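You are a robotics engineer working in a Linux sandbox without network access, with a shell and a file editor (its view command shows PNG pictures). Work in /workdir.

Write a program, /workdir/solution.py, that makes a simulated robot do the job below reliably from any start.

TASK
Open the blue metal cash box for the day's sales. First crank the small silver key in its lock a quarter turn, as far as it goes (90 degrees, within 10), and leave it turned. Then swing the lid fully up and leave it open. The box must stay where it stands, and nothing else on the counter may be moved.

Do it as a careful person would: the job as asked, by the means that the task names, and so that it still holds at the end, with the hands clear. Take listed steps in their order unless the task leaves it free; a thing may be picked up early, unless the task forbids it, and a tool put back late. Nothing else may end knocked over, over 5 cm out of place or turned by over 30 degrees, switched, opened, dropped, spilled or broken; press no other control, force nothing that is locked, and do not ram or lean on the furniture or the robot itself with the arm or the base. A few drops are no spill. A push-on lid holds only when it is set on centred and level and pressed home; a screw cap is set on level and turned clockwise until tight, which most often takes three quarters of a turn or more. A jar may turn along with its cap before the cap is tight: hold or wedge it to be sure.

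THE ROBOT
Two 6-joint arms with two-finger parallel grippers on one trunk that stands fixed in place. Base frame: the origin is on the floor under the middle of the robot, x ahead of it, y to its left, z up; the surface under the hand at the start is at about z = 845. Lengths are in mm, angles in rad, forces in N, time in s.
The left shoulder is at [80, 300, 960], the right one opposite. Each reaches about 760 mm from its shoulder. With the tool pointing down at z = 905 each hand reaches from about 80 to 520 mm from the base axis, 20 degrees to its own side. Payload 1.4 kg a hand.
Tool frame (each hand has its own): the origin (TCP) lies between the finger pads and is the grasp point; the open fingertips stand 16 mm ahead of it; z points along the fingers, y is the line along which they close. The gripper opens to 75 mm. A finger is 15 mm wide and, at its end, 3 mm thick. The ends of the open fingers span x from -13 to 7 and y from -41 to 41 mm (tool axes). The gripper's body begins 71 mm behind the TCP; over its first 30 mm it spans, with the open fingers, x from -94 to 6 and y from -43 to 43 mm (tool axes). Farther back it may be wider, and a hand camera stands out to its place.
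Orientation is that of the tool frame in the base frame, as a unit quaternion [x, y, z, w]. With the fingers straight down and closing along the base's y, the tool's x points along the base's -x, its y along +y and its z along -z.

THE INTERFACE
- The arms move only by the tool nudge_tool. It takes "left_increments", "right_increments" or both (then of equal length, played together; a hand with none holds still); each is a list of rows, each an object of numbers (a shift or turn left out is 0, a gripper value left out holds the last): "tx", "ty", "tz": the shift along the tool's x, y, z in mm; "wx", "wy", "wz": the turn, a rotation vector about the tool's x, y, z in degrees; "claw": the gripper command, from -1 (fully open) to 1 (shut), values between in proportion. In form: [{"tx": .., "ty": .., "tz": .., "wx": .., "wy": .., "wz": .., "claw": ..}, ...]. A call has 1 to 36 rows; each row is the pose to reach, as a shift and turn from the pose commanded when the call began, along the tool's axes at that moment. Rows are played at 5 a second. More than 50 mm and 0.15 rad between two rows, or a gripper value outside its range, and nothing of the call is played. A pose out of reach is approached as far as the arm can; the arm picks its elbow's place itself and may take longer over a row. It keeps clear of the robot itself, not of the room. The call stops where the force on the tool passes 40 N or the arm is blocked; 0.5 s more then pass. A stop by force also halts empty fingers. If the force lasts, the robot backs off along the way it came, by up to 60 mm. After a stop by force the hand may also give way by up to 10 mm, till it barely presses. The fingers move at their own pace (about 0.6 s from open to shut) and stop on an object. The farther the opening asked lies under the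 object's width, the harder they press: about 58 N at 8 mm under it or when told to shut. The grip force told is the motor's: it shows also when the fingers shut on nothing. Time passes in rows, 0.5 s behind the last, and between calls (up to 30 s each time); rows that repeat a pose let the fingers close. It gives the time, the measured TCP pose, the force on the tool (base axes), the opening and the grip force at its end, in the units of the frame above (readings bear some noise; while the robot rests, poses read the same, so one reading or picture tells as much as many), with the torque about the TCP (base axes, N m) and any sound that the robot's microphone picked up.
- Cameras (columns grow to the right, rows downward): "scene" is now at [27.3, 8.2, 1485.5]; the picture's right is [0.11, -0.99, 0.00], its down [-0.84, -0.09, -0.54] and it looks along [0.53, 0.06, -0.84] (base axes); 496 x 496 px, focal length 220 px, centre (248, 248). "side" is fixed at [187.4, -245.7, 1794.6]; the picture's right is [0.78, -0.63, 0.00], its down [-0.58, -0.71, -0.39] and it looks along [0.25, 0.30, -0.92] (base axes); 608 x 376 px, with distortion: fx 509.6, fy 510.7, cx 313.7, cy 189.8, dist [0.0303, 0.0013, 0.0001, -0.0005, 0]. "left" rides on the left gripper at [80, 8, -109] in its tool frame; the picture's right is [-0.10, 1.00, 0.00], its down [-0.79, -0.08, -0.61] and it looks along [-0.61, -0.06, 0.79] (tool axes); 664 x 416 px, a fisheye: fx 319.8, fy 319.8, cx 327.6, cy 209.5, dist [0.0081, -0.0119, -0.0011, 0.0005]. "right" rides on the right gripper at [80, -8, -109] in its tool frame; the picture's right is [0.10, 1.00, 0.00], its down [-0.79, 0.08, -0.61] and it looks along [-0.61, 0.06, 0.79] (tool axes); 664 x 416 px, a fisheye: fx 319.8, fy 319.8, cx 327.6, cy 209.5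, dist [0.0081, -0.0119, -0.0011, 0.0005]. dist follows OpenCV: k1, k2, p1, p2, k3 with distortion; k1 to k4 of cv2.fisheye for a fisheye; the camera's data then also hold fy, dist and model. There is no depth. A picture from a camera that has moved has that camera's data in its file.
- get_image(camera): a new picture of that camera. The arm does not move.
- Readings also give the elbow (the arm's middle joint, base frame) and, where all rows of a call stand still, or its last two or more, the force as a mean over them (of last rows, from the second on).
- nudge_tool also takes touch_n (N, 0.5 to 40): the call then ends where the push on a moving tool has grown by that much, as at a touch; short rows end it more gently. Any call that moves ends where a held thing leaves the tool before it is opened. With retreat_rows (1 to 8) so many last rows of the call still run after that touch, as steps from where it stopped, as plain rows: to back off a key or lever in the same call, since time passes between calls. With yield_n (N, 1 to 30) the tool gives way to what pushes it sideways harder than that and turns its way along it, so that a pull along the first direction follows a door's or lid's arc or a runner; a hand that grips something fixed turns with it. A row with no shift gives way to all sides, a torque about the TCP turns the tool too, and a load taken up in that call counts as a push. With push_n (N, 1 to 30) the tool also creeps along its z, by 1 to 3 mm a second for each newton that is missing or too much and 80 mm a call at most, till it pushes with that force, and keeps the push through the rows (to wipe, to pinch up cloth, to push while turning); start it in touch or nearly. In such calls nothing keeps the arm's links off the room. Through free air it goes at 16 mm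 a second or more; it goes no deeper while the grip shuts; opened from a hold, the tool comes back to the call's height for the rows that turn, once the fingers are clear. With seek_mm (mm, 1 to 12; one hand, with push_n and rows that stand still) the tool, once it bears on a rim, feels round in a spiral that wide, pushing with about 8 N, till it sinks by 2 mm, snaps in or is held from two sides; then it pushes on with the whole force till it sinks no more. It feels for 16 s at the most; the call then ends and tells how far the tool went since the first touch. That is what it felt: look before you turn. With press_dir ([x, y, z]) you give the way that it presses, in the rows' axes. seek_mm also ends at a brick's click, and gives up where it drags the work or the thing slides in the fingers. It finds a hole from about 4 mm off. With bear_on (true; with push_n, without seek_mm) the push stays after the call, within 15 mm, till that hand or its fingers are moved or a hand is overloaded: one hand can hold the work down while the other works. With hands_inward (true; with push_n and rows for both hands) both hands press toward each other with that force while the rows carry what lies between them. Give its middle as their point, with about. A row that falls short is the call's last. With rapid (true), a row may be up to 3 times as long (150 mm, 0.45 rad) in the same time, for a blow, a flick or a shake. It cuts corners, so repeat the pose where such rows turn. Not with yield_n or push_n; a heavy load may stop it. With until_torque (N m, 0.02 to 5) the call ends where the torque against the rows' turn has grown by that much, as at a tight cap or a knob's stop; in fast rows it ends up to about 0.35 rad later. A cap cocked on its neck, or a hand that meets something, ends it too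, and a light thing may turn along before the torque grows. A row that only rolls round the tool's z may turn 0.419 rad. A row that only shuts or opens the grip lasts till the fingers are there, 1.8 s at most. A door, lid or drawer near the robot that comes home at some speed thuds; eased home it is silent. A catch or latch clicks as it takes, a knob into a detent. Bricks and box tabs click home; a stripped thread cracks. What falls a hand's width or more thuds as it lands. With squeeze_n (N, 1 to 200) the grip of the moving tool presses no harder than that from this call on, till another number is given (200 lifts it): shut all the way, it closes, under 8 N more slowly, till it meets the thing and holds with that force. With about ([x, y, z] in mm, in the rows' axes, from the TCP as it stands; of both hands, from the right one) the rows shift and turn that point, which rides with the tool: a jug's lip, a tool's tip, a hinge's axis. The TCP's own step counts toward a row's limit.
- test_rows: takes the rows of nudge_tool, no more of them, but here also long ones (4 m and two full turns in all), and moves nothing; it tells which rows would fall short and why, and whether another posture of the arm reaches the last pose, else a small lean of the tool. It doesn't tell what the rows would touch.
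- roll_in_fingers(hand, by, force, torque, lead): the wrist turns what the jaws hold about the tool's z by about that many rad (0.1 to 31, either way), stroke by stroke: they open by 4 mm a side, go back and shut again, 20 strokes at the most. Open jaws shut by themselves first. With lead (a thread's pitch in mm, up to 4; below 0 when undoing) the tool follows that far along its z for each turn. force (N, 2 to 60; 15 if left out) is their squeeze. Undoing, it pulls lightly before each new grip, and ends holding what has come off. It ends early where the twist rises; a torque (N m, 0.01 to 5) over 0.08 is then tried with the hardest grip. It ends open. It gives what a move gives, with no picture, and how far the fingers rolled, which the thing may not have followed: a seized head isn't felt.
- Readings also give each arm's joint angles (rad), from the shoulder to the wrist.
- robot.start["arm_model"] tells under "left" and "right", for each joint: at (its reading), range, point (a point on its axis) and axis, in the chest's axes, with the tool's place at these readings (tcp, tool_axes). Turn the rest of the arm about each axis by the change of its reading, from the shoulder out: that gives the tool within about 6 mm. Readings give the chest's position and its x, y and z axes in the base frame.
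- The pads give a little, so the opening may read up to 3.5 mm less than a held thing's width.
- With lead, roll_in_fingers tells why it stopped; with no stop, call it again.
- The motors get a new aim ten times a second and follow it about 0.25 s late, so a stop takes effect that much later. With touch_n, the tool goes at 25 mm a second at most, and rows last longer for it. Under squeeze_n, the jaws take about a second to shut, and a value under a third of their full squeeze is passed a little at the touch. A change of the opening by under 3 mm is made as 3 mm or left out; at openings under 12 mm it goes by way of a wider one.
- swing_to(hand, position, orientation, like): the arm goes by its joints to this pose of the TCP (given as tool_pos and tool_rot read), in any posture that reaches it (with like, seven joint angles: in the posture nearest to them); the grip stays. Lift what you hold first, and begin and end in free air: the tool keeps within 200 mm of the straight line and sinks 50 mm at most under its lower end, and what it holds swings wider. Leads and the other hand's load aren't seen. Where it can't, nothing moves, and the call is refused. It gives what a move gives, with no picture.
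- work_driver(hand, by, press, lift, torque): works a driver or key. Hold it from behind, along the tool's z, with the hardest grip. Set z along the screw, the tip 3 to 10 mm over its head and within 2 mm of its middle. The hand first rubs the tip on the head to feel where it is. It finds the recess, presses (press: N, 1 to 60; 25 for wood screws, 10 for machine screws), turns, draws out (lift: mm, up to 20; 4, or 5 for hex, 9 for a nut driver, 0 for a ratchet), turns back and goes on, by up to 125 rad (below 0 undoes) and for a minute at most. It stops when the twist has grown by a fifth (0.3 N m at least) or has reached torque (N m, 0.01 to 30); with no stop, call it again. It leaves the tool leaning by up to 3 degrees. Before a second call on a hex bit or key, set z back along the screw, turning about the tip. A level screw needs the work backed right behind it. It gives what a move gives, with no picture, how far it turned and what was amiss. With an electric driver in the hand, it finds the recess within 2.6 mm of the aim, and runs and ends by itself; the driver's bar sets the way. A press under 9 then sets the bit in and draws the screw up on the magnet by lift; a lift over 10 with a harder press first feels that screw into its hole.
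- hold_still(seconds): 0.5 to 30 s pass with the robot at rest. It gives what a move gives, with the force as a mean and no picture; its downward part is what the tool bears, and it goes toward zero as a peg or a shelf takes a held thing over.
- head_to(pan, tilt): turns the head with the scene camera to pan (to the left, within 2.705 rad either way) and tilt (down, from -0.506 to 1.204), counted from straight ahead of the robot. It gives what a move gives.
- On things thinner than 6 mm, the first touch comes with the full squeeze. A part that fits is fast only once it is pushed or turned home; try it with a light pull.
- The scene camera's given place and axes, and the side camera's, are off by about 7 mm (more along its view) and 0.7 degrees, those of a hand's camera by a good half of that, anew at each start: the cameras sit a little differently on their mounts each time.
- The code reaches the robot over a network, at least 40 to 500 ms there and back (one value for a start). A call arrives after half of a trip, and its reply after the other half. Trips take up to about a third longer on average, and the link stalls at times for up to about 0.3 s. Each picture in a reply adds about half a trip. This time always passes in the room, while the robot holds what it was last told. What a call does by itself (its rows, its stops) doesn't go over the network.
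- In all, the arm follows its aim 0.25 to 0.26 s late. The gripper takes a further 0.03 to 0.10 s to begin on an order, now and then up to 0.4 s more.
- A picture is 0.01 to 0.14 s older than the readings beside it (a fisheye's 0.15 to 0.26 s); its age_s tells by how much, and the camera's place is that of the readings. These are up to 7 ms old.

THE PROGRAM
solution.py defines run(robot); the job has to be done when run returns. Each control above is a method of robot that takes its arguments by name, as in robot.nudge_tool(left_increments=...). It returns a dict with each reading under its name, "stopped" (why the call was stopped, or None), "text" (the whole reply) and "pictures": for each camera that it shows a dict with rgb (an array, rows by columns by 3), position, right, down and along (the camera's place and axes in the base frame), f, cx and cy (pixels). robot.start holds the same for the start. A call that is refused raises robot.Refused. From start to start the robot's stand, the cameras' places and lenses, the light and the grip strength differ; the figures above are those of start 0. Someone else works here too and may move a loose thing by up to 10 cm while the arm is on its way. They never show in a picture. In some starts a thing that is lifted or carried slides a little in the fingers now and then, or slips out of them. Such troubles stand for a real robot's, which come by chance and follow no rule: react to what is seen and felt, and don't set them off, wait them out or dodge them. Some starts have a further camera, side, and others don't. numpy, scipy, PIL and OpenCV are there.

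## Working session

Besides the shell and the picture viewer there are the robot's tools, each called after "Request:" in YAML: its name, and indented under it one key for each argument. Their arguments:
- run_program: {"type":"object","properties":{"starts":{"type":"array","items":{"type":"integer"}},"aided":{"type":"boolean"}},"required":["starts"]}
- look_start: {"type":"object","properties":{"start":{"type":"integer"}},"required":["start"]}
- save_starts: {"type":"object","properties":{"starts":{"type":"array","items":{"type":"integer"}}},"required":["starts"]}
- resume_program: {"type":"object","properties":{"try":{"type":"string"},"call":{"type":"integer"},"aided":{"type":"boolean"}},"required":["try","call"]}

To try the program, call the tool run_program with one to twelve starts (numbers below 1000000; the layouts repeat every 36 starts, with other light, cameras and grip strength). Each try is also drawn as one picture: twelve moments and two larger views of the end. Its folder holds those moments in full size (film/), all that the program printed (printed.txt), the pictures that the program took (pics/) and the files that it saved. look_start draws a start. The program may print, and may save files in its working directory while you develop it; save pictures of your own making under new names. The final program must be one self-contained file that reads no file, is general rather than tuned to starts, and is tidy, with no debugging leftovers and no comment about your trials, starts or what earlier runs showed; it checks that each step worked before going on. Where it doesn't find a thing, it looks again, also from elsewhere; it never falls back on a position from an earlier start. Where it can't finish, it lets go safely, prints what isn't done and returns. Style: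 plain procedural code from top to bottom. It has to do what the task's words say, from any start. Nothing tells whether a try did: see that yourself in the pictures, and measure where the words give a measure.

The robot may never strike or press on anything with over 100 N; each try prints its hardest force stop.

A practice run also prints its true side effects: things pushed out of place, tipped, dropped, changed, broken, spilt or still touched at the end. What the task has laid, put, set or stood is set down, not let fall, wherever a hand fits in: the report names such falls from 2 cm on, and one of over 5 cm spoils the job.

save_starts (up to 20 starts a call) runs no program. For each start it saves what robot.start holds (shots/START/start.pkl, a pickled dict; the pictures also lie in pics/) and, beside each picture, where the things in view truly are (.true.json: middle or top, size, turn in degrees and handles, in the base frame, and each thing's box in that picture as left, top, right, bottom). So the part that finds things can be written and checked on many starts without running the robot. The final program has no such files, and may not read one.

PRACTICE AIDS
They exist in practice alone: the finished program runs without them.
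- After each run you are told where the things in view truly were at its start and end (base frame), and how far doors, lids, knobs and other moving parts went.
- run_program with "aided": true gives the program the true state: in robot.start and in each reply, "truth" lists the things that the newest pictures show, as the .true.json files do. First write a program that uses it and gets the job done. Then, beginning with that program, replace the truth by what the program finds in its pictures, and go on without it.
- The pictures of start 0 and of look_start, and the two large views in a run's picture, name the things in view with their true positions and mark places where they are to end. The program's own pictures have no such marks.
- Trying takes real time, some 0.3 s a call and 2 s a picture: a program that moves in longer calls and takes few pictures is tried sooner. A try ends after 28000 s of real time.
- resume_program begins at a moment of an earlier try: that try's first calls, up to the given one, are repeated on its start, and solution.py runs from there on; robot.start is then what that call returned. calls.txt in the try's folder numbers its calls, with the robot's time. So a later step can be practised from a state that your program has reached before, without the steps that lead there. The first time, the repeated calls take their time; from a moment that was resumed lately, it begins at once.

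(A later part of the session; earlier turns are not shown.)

Request:
run_program:
  starts: [3600,7203,10806,14409,18000,21603]

```text
start 3600: the program ran to its end; ended at 101 s after 82 calls; force stops 0; side effects: none; picture: runs/015_start3600/film.png
truly, at the start (base frame, mm): cash box key middle [381.0, -50.0, 885.0], turned to -0.0 degrees (shut 0.0, open 90.0); cash box lid middle [468.0, -50.0, 920.0], turned to -0.0 degrees (shut 0.0, open 100.0); fish sauce bottle middle [640.0, -280.0, 930.0], turned -50.0 degrees; soy sauce bottle middle [630.0, -365.0, 942.0], turned -160.0 degrees; credit slip middle [650.0, 272.0, 846.0], its own corners [[585.0, 236.0, 845.0], [712.0, 232.0, 845.0], [715.0, 308.0, 845.0], [588.0, 312.0, 845.0]], 100% lying open; cash box middle [468.0, -50.0, 873.0], turned -90.0 degrees; kitchen scale tare button middle [619.0, -155.0, 864.0], slid to -0.0 (shut 0.0, open 2.0); fish sauce cap middle [640.0, -280.0, 1011.0], turned -50.0 degrees; soy sauce cap middle [630.0, -365.0, 1033.0], turned -160.0 degrees; empty refill bottle middle [650.0, 175.0, 942.0], turned -90.0 degrees; coin middle [680.0, 350.0, 846.0], turned -40.0 degrees; soy sauce bottle middle [645.0, -450.0, 942.0], turned 70.0 degrees; top counter drawer middle [589.0, 488.0, 731.0], slid to 0.0 (shut 0.0, open 475.0); refill bottle cap middle [650.0, 175.0, 1033.0], turned -90.0 degrees; soy sauce cap middle [645.0, -450.0, 1033.0], turned 70.0 degrees; soy sauce bottle middle [635.0, -530.0, 942.0], turned 25.0 degrees
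truly, at the end (base frame, mm): cash box key middle [382.0, -55.0, 880.0], turned to 90.0 degrees (shut 0.0, open 90.0); cash box lid middle [587.0, -50.0, 976.0], turned to 100.0 degrees (shut 0.0, open 100.0); fish sauce cap middle [640.0, -280.0, 1011.0], turned -50.0 degrees; soy sauce cap middle [630.0, -365.0, 1033.0], turned -160.0 degrees; soy sauce bottle middle [630.0, -365.0, 942.0], turned -160.0 degrees; fish sauce bottle middle [640.0, -280.0, 930.0], turned -50.0 degrees; refill bottle cap middle [650.0, 175.0, 1033.0], turned -90.0 degrees; coin middle [625.0, 390.0, 846.0], turned -90.0 degrees; cash box middle [468.0, -50.0, 873.0], turned -90.0 degrees; empty refill bottle middle [650.0, 175.0, 942.0], turned -90.0 degrees; soy sauce cap middle [645.0, -450.0, 1033.0], turned 70.0 degrees; credit slip middle [650.0, 272.0, 846.0], its own corners [[585.0, 236.0, 845.0], [712.0, 232.0, 845.0], [715.0, 308.0, 845.0], [588.0, 312.0, 845.0]], 100% lying open; kitchen scale tare button middle [619.0, -155.0, 864.0], slid to -0.0 (shut 0.0, open 2.0); soy sauce bottle middle [645.0, -450.0, 942.0], turned 70.0 degrees; coin middle [680.0, 350.0, 846.0], turned -40.0 degrees; soy sauce cap middle [635.0, -530.0, 1033.0], turned 25.0 degrees
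truly, parts that move: cash box key turns from 0 (shut) to 90 (open) degrees: -0 at the start, -0 to 90 on the way, 90 at the end; cash box lid turns from 0 (shut) to 100 (open) degrees: -0 at the start, -0 to 100 on the way, 100 at the end; kitchen scale tare button slides from 0 (shut) to 2 (open) mm: -0 at the start, -0 to -0 on the way, -0 at the end; top counter drawer slides from 0 (shut) to 475 (open) mm: 0 at the start, 0 to 0 on the way, 0 at the end
Done: the key is turned and the lid is open.

start 7203: the program ran to its end; ended at 128 s after 76 calls; force stops 0; side effects: none; picture: runs/015_start7203/film.png
truly, at the start (base frame, mm): cash box key middle [381.0, -50.0, 885.0], turned to -0.0 degrees (shut 0.0, open 90.0); cash box lid middle [468.0, -50.0, 920.0], turned to -0.0 degrees (shut 0.0, open 100.0); soy sauce bottle middle [630.0, -365.0, 942.0], turned -160.0 degrees; coin middle [625.0, 390.0, 846.0], turned -90.0 degrees; fish sauce bottle middle [640.0, -280.0, 930.0], turned -50.0 degrees; credit slip middle [650.0, 272.0, 846.0], its own corners [[585.0, 236.0, 845.0], [712.0, 232.0, 845.0], [715.0, 308.0, 845.0], [588.0, 312.0, 845.0]], 100% lying open; cash box middle [468.0, -50.0, 873.0], turned -90.0 degrees; kitchen scale tare button middle [619.0, -155.0, 864.0], slid to -0.0 (shut 0.0, open 2.0); fish sauce cap middle [640.0, -280.0, 1011.0], turned -50.0 degrees; empty refill bottle middle [650.0, 175.0, 942.0], turned -90.0 degrees; soy sauce cap middle [630.0, -365.0, 1033.0], turned -160.0 degrees; coin middle [680.0, 350.0, 846.0], turned -40.0 degrees; soy sauce bottle middle [645.0, -450.0, 942.0], turned 70.0 degrees; top counter drawer middle [589.0, 488.0, 731.0], slid to 0.0 (shut 0.0, open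 475.0); refill bottle cap middle [650.0, 175.0, 1033.0], turned -90.0 degrees; soy sauce cap middle [645.0, -450.0, 1033.0], turned 70.0 degrees
truly, at the end (base frame, mm): cash box key middle [382.0, -55.0, 880.0], turned to 90.0 degrees (shut 0.0, open 90.0); cash box lid middle [588.0, -49.0, 976.0], turned to 100.0 degrees (shut 0.0, open 100.0); soy sauce cap middle [630.0, -365.0, 1033.0], turned -160.0 degrees; fish sauce cap middle [640.0, -280.0, 1011.0], turned -50.0 degrees; soy sauce bottle middle [630.0, -365.0, 942.0], turned -160.0 degrees; fish sauce bottle middle [640.0, -280.0, 930.0], turned -50.0 degrees; refill bottle cap middle [650.0, 175.0, 1033.0], turned -90.0 degrees; coin middle [625.0, 390.0, 846.0], turned -90.0 degrees; empty refill bottle middle [650.0, 175.0, 942.0], turned -90.0 degrees; cash box middle [468.0, -49.0, 873.0], turned -90.0 degrees; soy sauce cap middle [645.0, -450.0, 1033.0], turned 70.0 degrees; credit slip middle [650.0, 272.0, 846.0], its own corners [[585.0, 236.0, 845.0], [712.0, 232.0, 845.0], [715.0, 308.0, 845.0], [588.0, 312.0, 845.0]], 100% lying open; kitchen scale tare button middle [619.0, -155.0, 864.0], slid to -0.0 (shut 0.0, open 2.0); soy sauce bottle middle [645.0, -450.0, 942.0], turned 70.0 degrees; coin middle [680.0, 350.0, 846.0], turned -40.0 degrees; soy sauce cap middle [635.0, -530.0, 1033.0], turned 25.0 degrees
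truly, parts that move: cash box key turns from 0 (shut) to 90 (open) degrees: -0 at the start, -0 to 90 on the way, 90 at the end; cash box lid turns from 0 (shut) to 100 (open) degrees: -0 at the start, -0 to 100 on the way, 100 at the end; kitchen scale tare button slides from 0 (shut) to 2 (open) mm: -0 at the start, -0 to -0 on the way, -0 at the end; top counter drawer slides from 0 (shut) to 475 (open) mm: 0 at the start, 0 to 0 on the way, 0 at the end
Done: the key is turned and the lid is open.

start 10806: the program ran to its end; ended at 104 s after 80 calls; force stops 0; side effects: none; picture: runs/015_start10806/film.png
truly, at the start (base frame, mm): cash box key middle [381.0, -50.0, 885.0], turned to -0.0 degrees (shut 0.0, open 90.0); cash box lid middle [468.0, -50.0, 920.0], turned to -0.0 degrees (shut 0.0, open 100.0); fish sauce bottle middle [640.0, -280.0, 930.0], turned -50.0 degrees; soy sauce bottle middle [630.0, -365.0, 942.0], turned -160.0 degrees; coin middle [625.0, 390.0, 846.0], turned -90.0 degrees; credit slip middle [650.0, 272.0, 846.0], its own corners [[585.0, 236.0, 845.0], [712.0, 232.0, 845.0], [715.0, 308.0, 845.0], [588.0, 312.0, 845.0]], 100% lying open; cash box middle [468.0, -50.0, 873.0], turned -90.0 degrees; kitchen scale tare button middle [619.0, -155.0, 864.0], slid to -0.0 (shut 0.0, open 2.0); fish sauce cap middle [640.0, -280.0, 1011.0], turned -50.0 degrees; soy sauce cap middle [630.0, -365.0, 1033.0], turned -160.0 degrees; empty refill bottle middle [650.0, 175.0, 942.0], turned -90.0 degrees; coin middle [680.0, 350.0, 846.0], turned -40.0 degrees; soy sauce bottle middle [645.0, -450.0, 942.0], turned 70.0 degrees; top counter drawer middle [589.0, 488.0, 731.0], slid to 0.0 (shut 0.0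, open 475.0); refill bottle cap middle [650.0, 175.0, 1033.0], turned -90.0 degrees; soy sauce cap middle [645.0, -450.0, 1033.0], turned 70.0 degrees
truly, at the end (base frame, mm): cash box key middle [382.0, -55.0, 880.0], turned to 90.0 degrees (shut 0.0, open 90.0); cash box lid middle [587.0, -49.0, 976.0], turned to 100.0 degrees (shut 0.0, open 100.0); soy sauce cap middle [630.0, -365.0, 1033.0], turned -160.0 degrees; fish sauce cap middle [640.0, -280.0, 1011.0], turned -50.0 degrees; soy sauce bottle middle [630.0, -365.0, 942.0], turned -160.0 degrees; fish sauce bottle middle [640.0, -280.0, 930.0], turned -50.0 degrees; refill bottle cap middle [650.0, 175.0, 1033.0], turned -90.0 degrees; coin middle [625.0, 390.0, 846.0], turned -90.0 degrees; cash box middle [468.0, -50.0, 873.0], turned -90.0 degrees; soy sauce cap middle [645.0, -450.0, 1033.0], turned 70.0 degrees; empty refill bottle middle [650.0, 175.0, 942.0], turned -90.0 degrees; kitchen scale tare button middle [619.0, -155.0, 864.0], slid to -0.0 (shut 0.0, open 2.0); credit slip middle [650.0, 272.0, 846.0], its own corners [[585.0, 236.0, 845.0], [712.0, 232.0, 845.0], [715.0, 308.0, 845.0], [588.0, 312.0, 845.0]], 100% lying open; soy sauce bottle middle [645.0, -450.0, 942.0], turned 70.0 degrees; coin middle [680.0, 350.0, 846.0], turned -40.0 degrees; soy sauce cap middle [635.0, -530.0, 1033.0], turned 25.0 degrees
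truly, parts that move: cash box key turns from 0 (shut) to 90 (open) degrees: -0 at the start, -0 to 90 on the way, 90 at the end; cash box lid turns from 0 (shut) to 100 (open) degrees: -0 at the start, -0 to 100 on the way, 100 at the end; kitchen scale tare button slides from 0 (shut) to 2 (open) mm: -0 at the start, -0 to -0 on the way, -0 at the end; top counter drawer slides from 0 (shut) to 475 (open) mm: 0 at the start, 0 to 0 on the way, 0 at the end
Done: the key is turned and the lid is open.

start 14409: the program ran to its end; ended at 100 s after 78 calls; force stops 0; side effects: none; picture: runs/015_start14409/film.png
truly, at the start (base frame, mm): cash box key middle [381.0, -50.0, 885.0], turned to -0.0 degrees (shut 0.0, open 90.0); cash box lid middle [468.0, -50.0, 920.0], turned to -0.0 degrees (shut 0.0, open 100.0); soy sauce bottle middle [630.0, -365.0, 942.0], turned -160.0 degrees; fish sauce bottle middle [640.0, -280.0, 930.0], turned -50.0 degrees; coin middle [625.0, 390.0, 846.0], turned -90.0 degrees; credit slip middle [650.0, 272.0, 846.0], its own corners [[585.0, 236.0, 845.0], [712.0, 232.0, 845.0], [715.0, 308.0, 845.0], [588.0, 312.0, 845.0]], 100% lying open; cash box middle [468.0, -50.0, 873.0], turned -90.0 degrees; kitchen scale tare button middle [619.0, -155.0, 864.0], slid to -0.0 (shut 0.0, open 2.0); fish sauce cap middle [640.0, -280.0, 1011.0], turned -50.0 degrees; empty refill bottle middle [650.0, 175.0, 942.0], turned -90.0 degrees; soy sauce cap middle [630.0, -365.0, 1033.0], turned -160.0 degrees; coin middle [680.0, 350.0, 846.0], turned -40.0 degrees; soy sauce bottle middle [645.0, -450.0, 942.0], turned 70.0 degrees; top counter drawer middle [589.0, 488.0, 731.0], slid to 0.0 (shut 0.0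, open 475.0); refill bottle cap middle [650.0, 175.0, 1033.0], turned -90.0 degrees; soy sauce cap middle [645.0, -450.0, 1033.0], turned 70.0 degrees
truly, at the end (base frame, mm): cash box key middle [384.0, -57.0, 880.0], turned to 89.9 degrees (shut 0.0, open 90.0); cash box lid middle [589.0, -50.0, 976.0], turned to 100.0 degrees (shut 0.0, open 100.0); soy sauce cap middle [630.0, -365.0, 1033.0], turned -160.0 degrees; fish sauce cap middle [640.0, -280.0, 1011.0], turned -50.0 degrees; soy sauce bottle middle [630.0, -365.0, 942.0], turned -160.0 degrees; fish sauce bottle middle [640.0, -280.0, 930.0], turned -50.0 degrees; refill bottle cap middle [650.0, 175.0, 1033.0], turned -90.0 degrees; coin middle [625.0, 390.0, 846.0], turned -90.0 degrees; cash box middle [470.0, -51.0, 873.0], turned -90.0 degrees; empty refill bottle middle [650.0, 175.0, 942.0], turned -90.0 degrees; soy sauce cap middle [645.0, -450.0, 1033.0], turned 70.0 degrees; credit slip middle [650.0, 272.0, 846.0], its own corners [[585.0, 236.0, 845.0], [712.0, 232.0, 845.0], [715.0, 308.0, 845.0], [588.0, 312.0, 845.0]], 100% lying open; kitchen scale tare button middle [619.0, -155.0, 864.0], slid to -0.0 (shut 0.0, open 2.0); soy sauce bottle middle [645.0, -450.0, 942.0], turned 70.0 degrees; coin middle [680.0, 350.0, 846.0], turned -40.0 degrees; soy sauce cap middle [635.0, -530.0, 1033.0], turned 25.0 degrees
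truly, parts that move: cash box key turns from 0 (shut) to 90 (open) degrees: -0 at the start, -0 to 90 on the way, 89.9 at the end; cash box lid turns from 0 (shut) to 100 (open) degrees: -0 at the start, -0 to 100 on the way, 100 at the end; kitchen scale tare button slides from 0 (shut) to 2 (open) mm: -0 at the start, -0 to -0 on the way, -0 at the end; top counter drawer slides from 0 (shut) to 475 (open) mm: 0 at the start, 0 to 0 on the way, 0 at the end
Done: the key is turned and the lid is open.

start 18000: the program ran to its end; ended at 111 s after 76 calls; force stops 0; side effects: none; picture: runs/015_start18000/film.png
truly, at the start (base frame, mm): cash box key middle [381.0, -50.0, 885.0], turned to -0.0 degrees (shut 0.0, open 90.0); cash box lid middle [468.0, -50.0, 920.0], turned to -0.0 degrees (shut 0.0, open 100.0); soy sauce bottle middle [630.0, -365.0, 942.0], turned -160.0 degrees; fish sauce bottle middle [640.0, -280.0, 930.0], turned -50.0 degrees; coin middle [625.0, 390.0, 846.0], turned -90.0 degrees; credit slip middle [650.0, 272.0, 846.0], its own corners [[585.0, 236.0, 845.0], [712.0, 232.0, 845.0], [715.0, 308.0, 845.0], [588.0, 312.0, 845.0]], 100% lying open; cash box middle [468.0, -50.0, 873.0], turned -90.0 degrees; kitchen scale tare button middle [619.0, -155.0, 864.0], slid to -0.0 (shut 0.0, open 2.0); fish sauce cap middle [640.0, -280.0, 1011.0], turned -50.0 degrees; soy sauce cap middle [630.0, -365.0, 1033.0], turned -160.0 degrees; empty refill bottle middle [650.0, 175.0, 942.0], turned -90.0 degrees; soy sauce bottle middle [645.0, -450.0, 942.0], turned 70.0 degrees; top counter drawer middle [589.0, 488.0, 731.0], slid to 0.0 (shut 0.0, open 475.0); refill bottle cap middle [650.0, 175.0, 1033.0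], turned -90.0 degrees; soy sauce cap middle [645.0, -450.0, 1033.0], turned 70.0 degrees; soy sauce bottle middle [635.0, -530.0, 942.0], turned 25.0 degrees
truly, at the end (base frame, mm): cash box key middle [382.0, -56.0, 880.0], turned to 90.0 degrees (shut 0.0, open 90.0); cash box lid middle [588.0, -50.0, 976.0], turned to 100.0 degrees (shut 0.0, open 100.0); soy sauce cap middle [630.0, -365.0, 1033.0], turned -160.0 degrees; fish sauce cap middle [640.0, -280.0, 1011.0], turned -50.0 degrees; soy sauce bottle middle [630.0, -365.0, 942.0], turned -160.0 degrees; fish sauce bottle middle [640.0, -280.0, 930.0], turned -50.0 degrees; refill bottle cap middle [650.0, 175.0, 1033.0], turned -90.0 degrees; coin middle [625.0, 390.0, 846.0], turned -90.0 degrees; empty refill bottle middle [650.0, 175.0, 942.0], turned -90.0 degrees; soy sauce cap middle [645.0, -450.0, 1033.0], turned 70.0 degrees; cash box middle [468.0, -50.0, 873.0], turned -90.0 degrees; credit slip middle [650.0, 272.0, 846.0], its own corners [[585.0, 236.0, 845.0], [712.0, 232.0, 845.0], [715.0, 308.0, 845.0], [588.0, 312.0, 845.0]], 100% lying open; soy sauce bottle middle [645.0, -450.0, 942.0], turned 70.0 degrees; kitchen scale tare button middle [619.0, -155.0, 864.0], slid to -0.0 (shut 0.0, open 2.0); coin middle [680.0, 350.0, 846.0], turned -40.0 degrees; soy sauce cap middle [635.0, -530.0, 1033.0], turned 25.0 degrees
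truly, parts that move: cash box key turns from 0 (shut) to 90 (open) degrees: -0 at the start, -0 to 90 on the way, 90 at the end; cash box lid turns from 0 (shut) to 100 (open) degrees: -0 at the start, -0 to 100 on the way, 100 at the end; kitchen scale tare button slides from 0 (shut) to 2 (open) mm: -0 at the start, -0 to -0 on the way, -0 at the end; top counter drawer slides from 0 (shut) to 475 (open) mm: 0 at the start, 0 to 0 on the way, 0 at the end
Done: the key is turned and the lid is open.

start 21603: the program ran to its end; ended at 119 s after 82 calls; force stops 0; side effects: none; picture: runs/015_start21603/film.png
truly, at the start (base frame, mm): cash box key middle [381.0, -50.0, 885.0], turned to -0.0 degrees (shut 0.0, open 90.0); cash box lid middle [468.0, -50.0, 920.0], turned to -0.0 degrees (shut 0.0, open 100.0); soy sauce bottle middle [630.0, -365.0, 942.0], turned -160.0 degrees; fish sauce bottle middle [640.0, -280.0, 930.0], turned -50.0 degrees; credit slip middle [650.0, 272.0, 846.0], its own corners [[585.0, 236.0, 845.0], [712.0, 232.0, 845.0], [715.0, 308.0, 845.0], [588.0, 312.0, 845.0]], 100% lying open; cash box middle [468.0, -50.0, 873.0], turned -90.0 degrees; kitchen scale tare button middle [619.0, -155.0, 864.0], slid to -0.0 (shut 0.0, open 2.0); fish sauce cap middle [640.0, -280.0, 1011.0], turned -50.0 degrees; empty refill bottle middle [650.0, 175.0, 942.0], turned -90.0 degrees; soy sauce cap middle [630.0, -365.0, 1033.0], turned -160.0 degrees; coin middle [680.0, 350.0, 846.0], turned -40.0 degrees; soy sauce bottle middle [645.0, -450.0, 942.0], turned 70.0 degrees; top counter drawer middle [589.0, 488.0, 731.0], slid to 0.0 (shut 0.0, open 475.0); refill bottle cap middle [650.0, 175.0, 1033.0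], turned -90.0 degrees; soy sauce cap middle [645.0, -450.0, 1033.0], turned 70.0 degrees; soy sauce bottle middle [635.0, -530.0, 942.0], turned 25.0 degrees
truly, at the end (base frame, mm): cash box key middle [383.0, -60.0, 880.0], turned to 89.9 degrees (shut 0.0, open 90.0); cash box lid middle [589.0, -51.0, 976.0], turned to 100.0 degrees (shut 0.0, open 100.0); soy sauce cap middle [630.0, -365.0, 1033.0], turned -160.0 degrees; fish sauce cap middle [640.0, -280.0, 1011.0], turned -50.0 degrees; soy sauce bottle middle [630.0, -365.0, 942.0], turned -160.0 degrees; fish sauce bottle middle [640.0, -280.0, 930.0], turned -50.0 degrees; refill bottle cap middle [650.0, 175.0, 1033.0], turned -90.0 degrees; coin middle [625.0, 390.0, 846.0], turned -90.0 degrees; cash box middle [469.0, -53.0, 873.0], turned -89.0 degrees; empty refill bottle middle [650.0, 175.0, 942.0], turned -90.0 degrees; soy sauce cap middle [645.0, -450.0, 1033.0], turned 70.0 degrees; credit slip middle [650.0, 272.0, 846.0], its own corners [[585.0, 236.0, 845.0], [712.0, 232.0, 845.0], [715.0, 308.0, 845.0], [588.0, 312.0, 845.0]], 100% lying open; kitchen scale tare button middle [619.0, -155.0, 864.0], slid to -0.0 (shut 0.0, open 2.0); soy sauce bottle middle [645.0, -450.0, 942.0], turned 70.0 degrees; coin middle [680.0, 350.0, 846.0], turned -40.0 degrees; soy sauce cap middle [635.0, -530.0, 1033.0], turned 25.0 degrees
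truly, parts that move: cash box key turns from 0 (shut) to 90 (open) degrees: -0 at the start, -0 to 90 on the way, 89.9 at the end; cash box lid turns from 0 (shut) to 100 (open) degrees: -0 at the start, -0 to 100 on the way, 100 at the end; kitchen scale tare button slides from 0 (shut) to 2 (open) mm: -0 at the start, -0 to -0 on the way, -0 at the end; top counter drawer slides from 0 (shut) to 475 (open) mm: 0 at the start, 0 to 0 on the way, 0 at the end
Done: the key is turned and the lid is open.
```

View /workdir/runs/015_start21603/film.png

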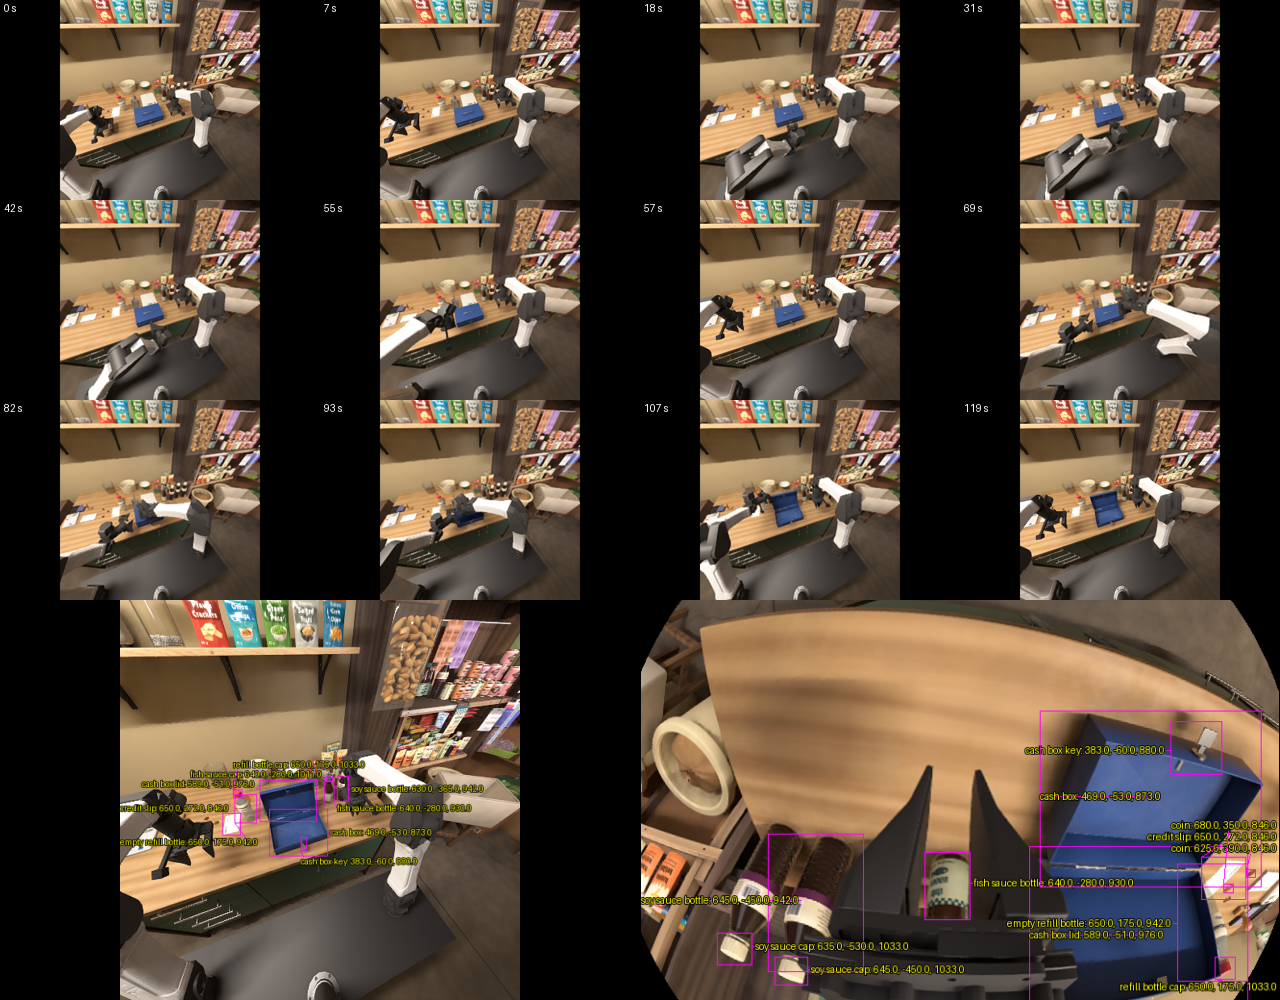

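```bash
cd /workdir; for d in runs/014_start* runs/015_start*; do echo "== $d: $(cat $d/printed.txt | tr '\n' '|')"; grep -i -o -E "thud[a-z]*|click[a-z]*|stopped[^;.]{0,80}|left the tool|slip[a-z]*|refused|blocked" $d/calls.txt | sort | uniq -c; done; echo; head -c 2500 runs/015_start21603/calls.txt; ls runs/015_start21603
```

```text
== runs/014_start10105: Done: the key is turned and the lid is open.|
== runs/014_start1024: Done: the key is turned and the lid is open.|
== runs/014_start11114: Done: the key is turned and the lid is open.|
== runs/014_start12123: Done: the key is turned and the lid is open.|
== runs/014_start2033: Done: the key is turned and the lid is open.|
== runs/014_start3042: Done: the key is turned and the lid is open.|
== runs/014_start4051: Done: the key is turned and the lid is open.|
== runs/014_start5060: Done: the key is turned and the lid is open.|
== runs/014_start6069: Done: the key is turned and the lid is open.|
== runs/014_start7078: Done: the key is turned and the lid is open.|
== runs/014_start8087: Done: the key is turned and the lid is open.|
== runs/014_start9096: Done: the key is turned and the lid is open.|
== runs/015_start10806: Done: the key is turned and the lid is open.|
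== runs/015_start14409: Done: the key is turned and the lid is open.|
== runs/015_start18000: Done: the key is turned and the lid is open.|
== runs/015_start21603: Done: the key is turned and the lid is open.|
== runs/015_start3600: Done: the key is turned and the lid is open.|
== runs/015_start7203: Done: the key is turned and the lid is open.|

1 1.6 s nudge_tool
2 3.0 s nudge_tool
3 3.2 s get_image
4 5.0 s nudge_tool
5 6.4 s nudge_tool
6 6.6 s get_image
7 6.9 s get_image
8 11.0 s nudge_tool
9 11.2 s get_image
10 13.2 s nudge_tool
11 13.4 s get_image
12 13.9 s get_image
13 14.2 s test_rows
14 16.2 s nudge_tool
15 16.4 s get_image
16 18.1 s nudge_tool
17 18.3 s get_image
18 19.7 s nudge_tool
19 19.9 s get_image
20 21.2 s nudge_tool
21 21.4 s get_image
22 22.8 s nudge_tool
23 23.0 s get_image
24 24.4 s nudge_tool
25 24.6 s get_image
26 25.9 s nudge_tool
27 26.1 s get_image
28 29.1 s nudge_tool
29 30.5 s nudge_tool
30 30.7 s get_image
31 33.0 s nudge_tool
32 33.2 s get_image
33 34.9 s nudge_tool
34 35.1 s get_image
35 36.7 s nudge_tool
36 36.9 s get_image
37 38.4 s nudge_tool
38 38.7 s get_image
39 40.2 s nudge_tool
40 40.4 s get_image
41 42.0 s nudge_tool
42 42.2 s get_image
43 43.7 s nudge_tool
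44 45.5 s nudge_tool
45 48.2 s nudge_tool
46 50.8 s nudge_tool
47 51.0 s get_image
48 51.4 s get_image
49 54.5 s nudge_tool
50 57.0 s nudge_tool
51 57.3 s get_image
52 62.4 s nudge_tool
53 62.6 s get_image
54 64.9 s nudge_tool
55 65.1 s get_image
56 69.3 s nudge_tool
57 71.0 s nudge_tool
58 71.2 s get_image
59 73.8 s nudge_tool
60 74.0 s get_image
61 75.8 s nudge_tool
62 76.0 s get_image
63 78.6 s nudge_tool
64 79.9 s nudge_tool
65 81.7 s nudge_tool
66 83.8 s nudge_tool
67 85.5 s nudge_tool
68 86.9 s nudge_tool
69 87.1 s get_image
70 89.6 s nudge_tool
71 91.1 s nudge_tool
72 92.7 s nudge_tool
73 94.6 s nudge_tool
74 99.8 s nudge_tool
75 100.0 s get_image
76 104.2 s nudge_tool
77 106.6 s nudge_tool
78 108.3 s nudge_tool
79 110.9 s nudge_tool
80 111.1 s get_image
81 114.2 s nudge_tool
82 119.1 s nudge_tool
calls.txt
film
film.png
pics
printed.txt
solution.py
```

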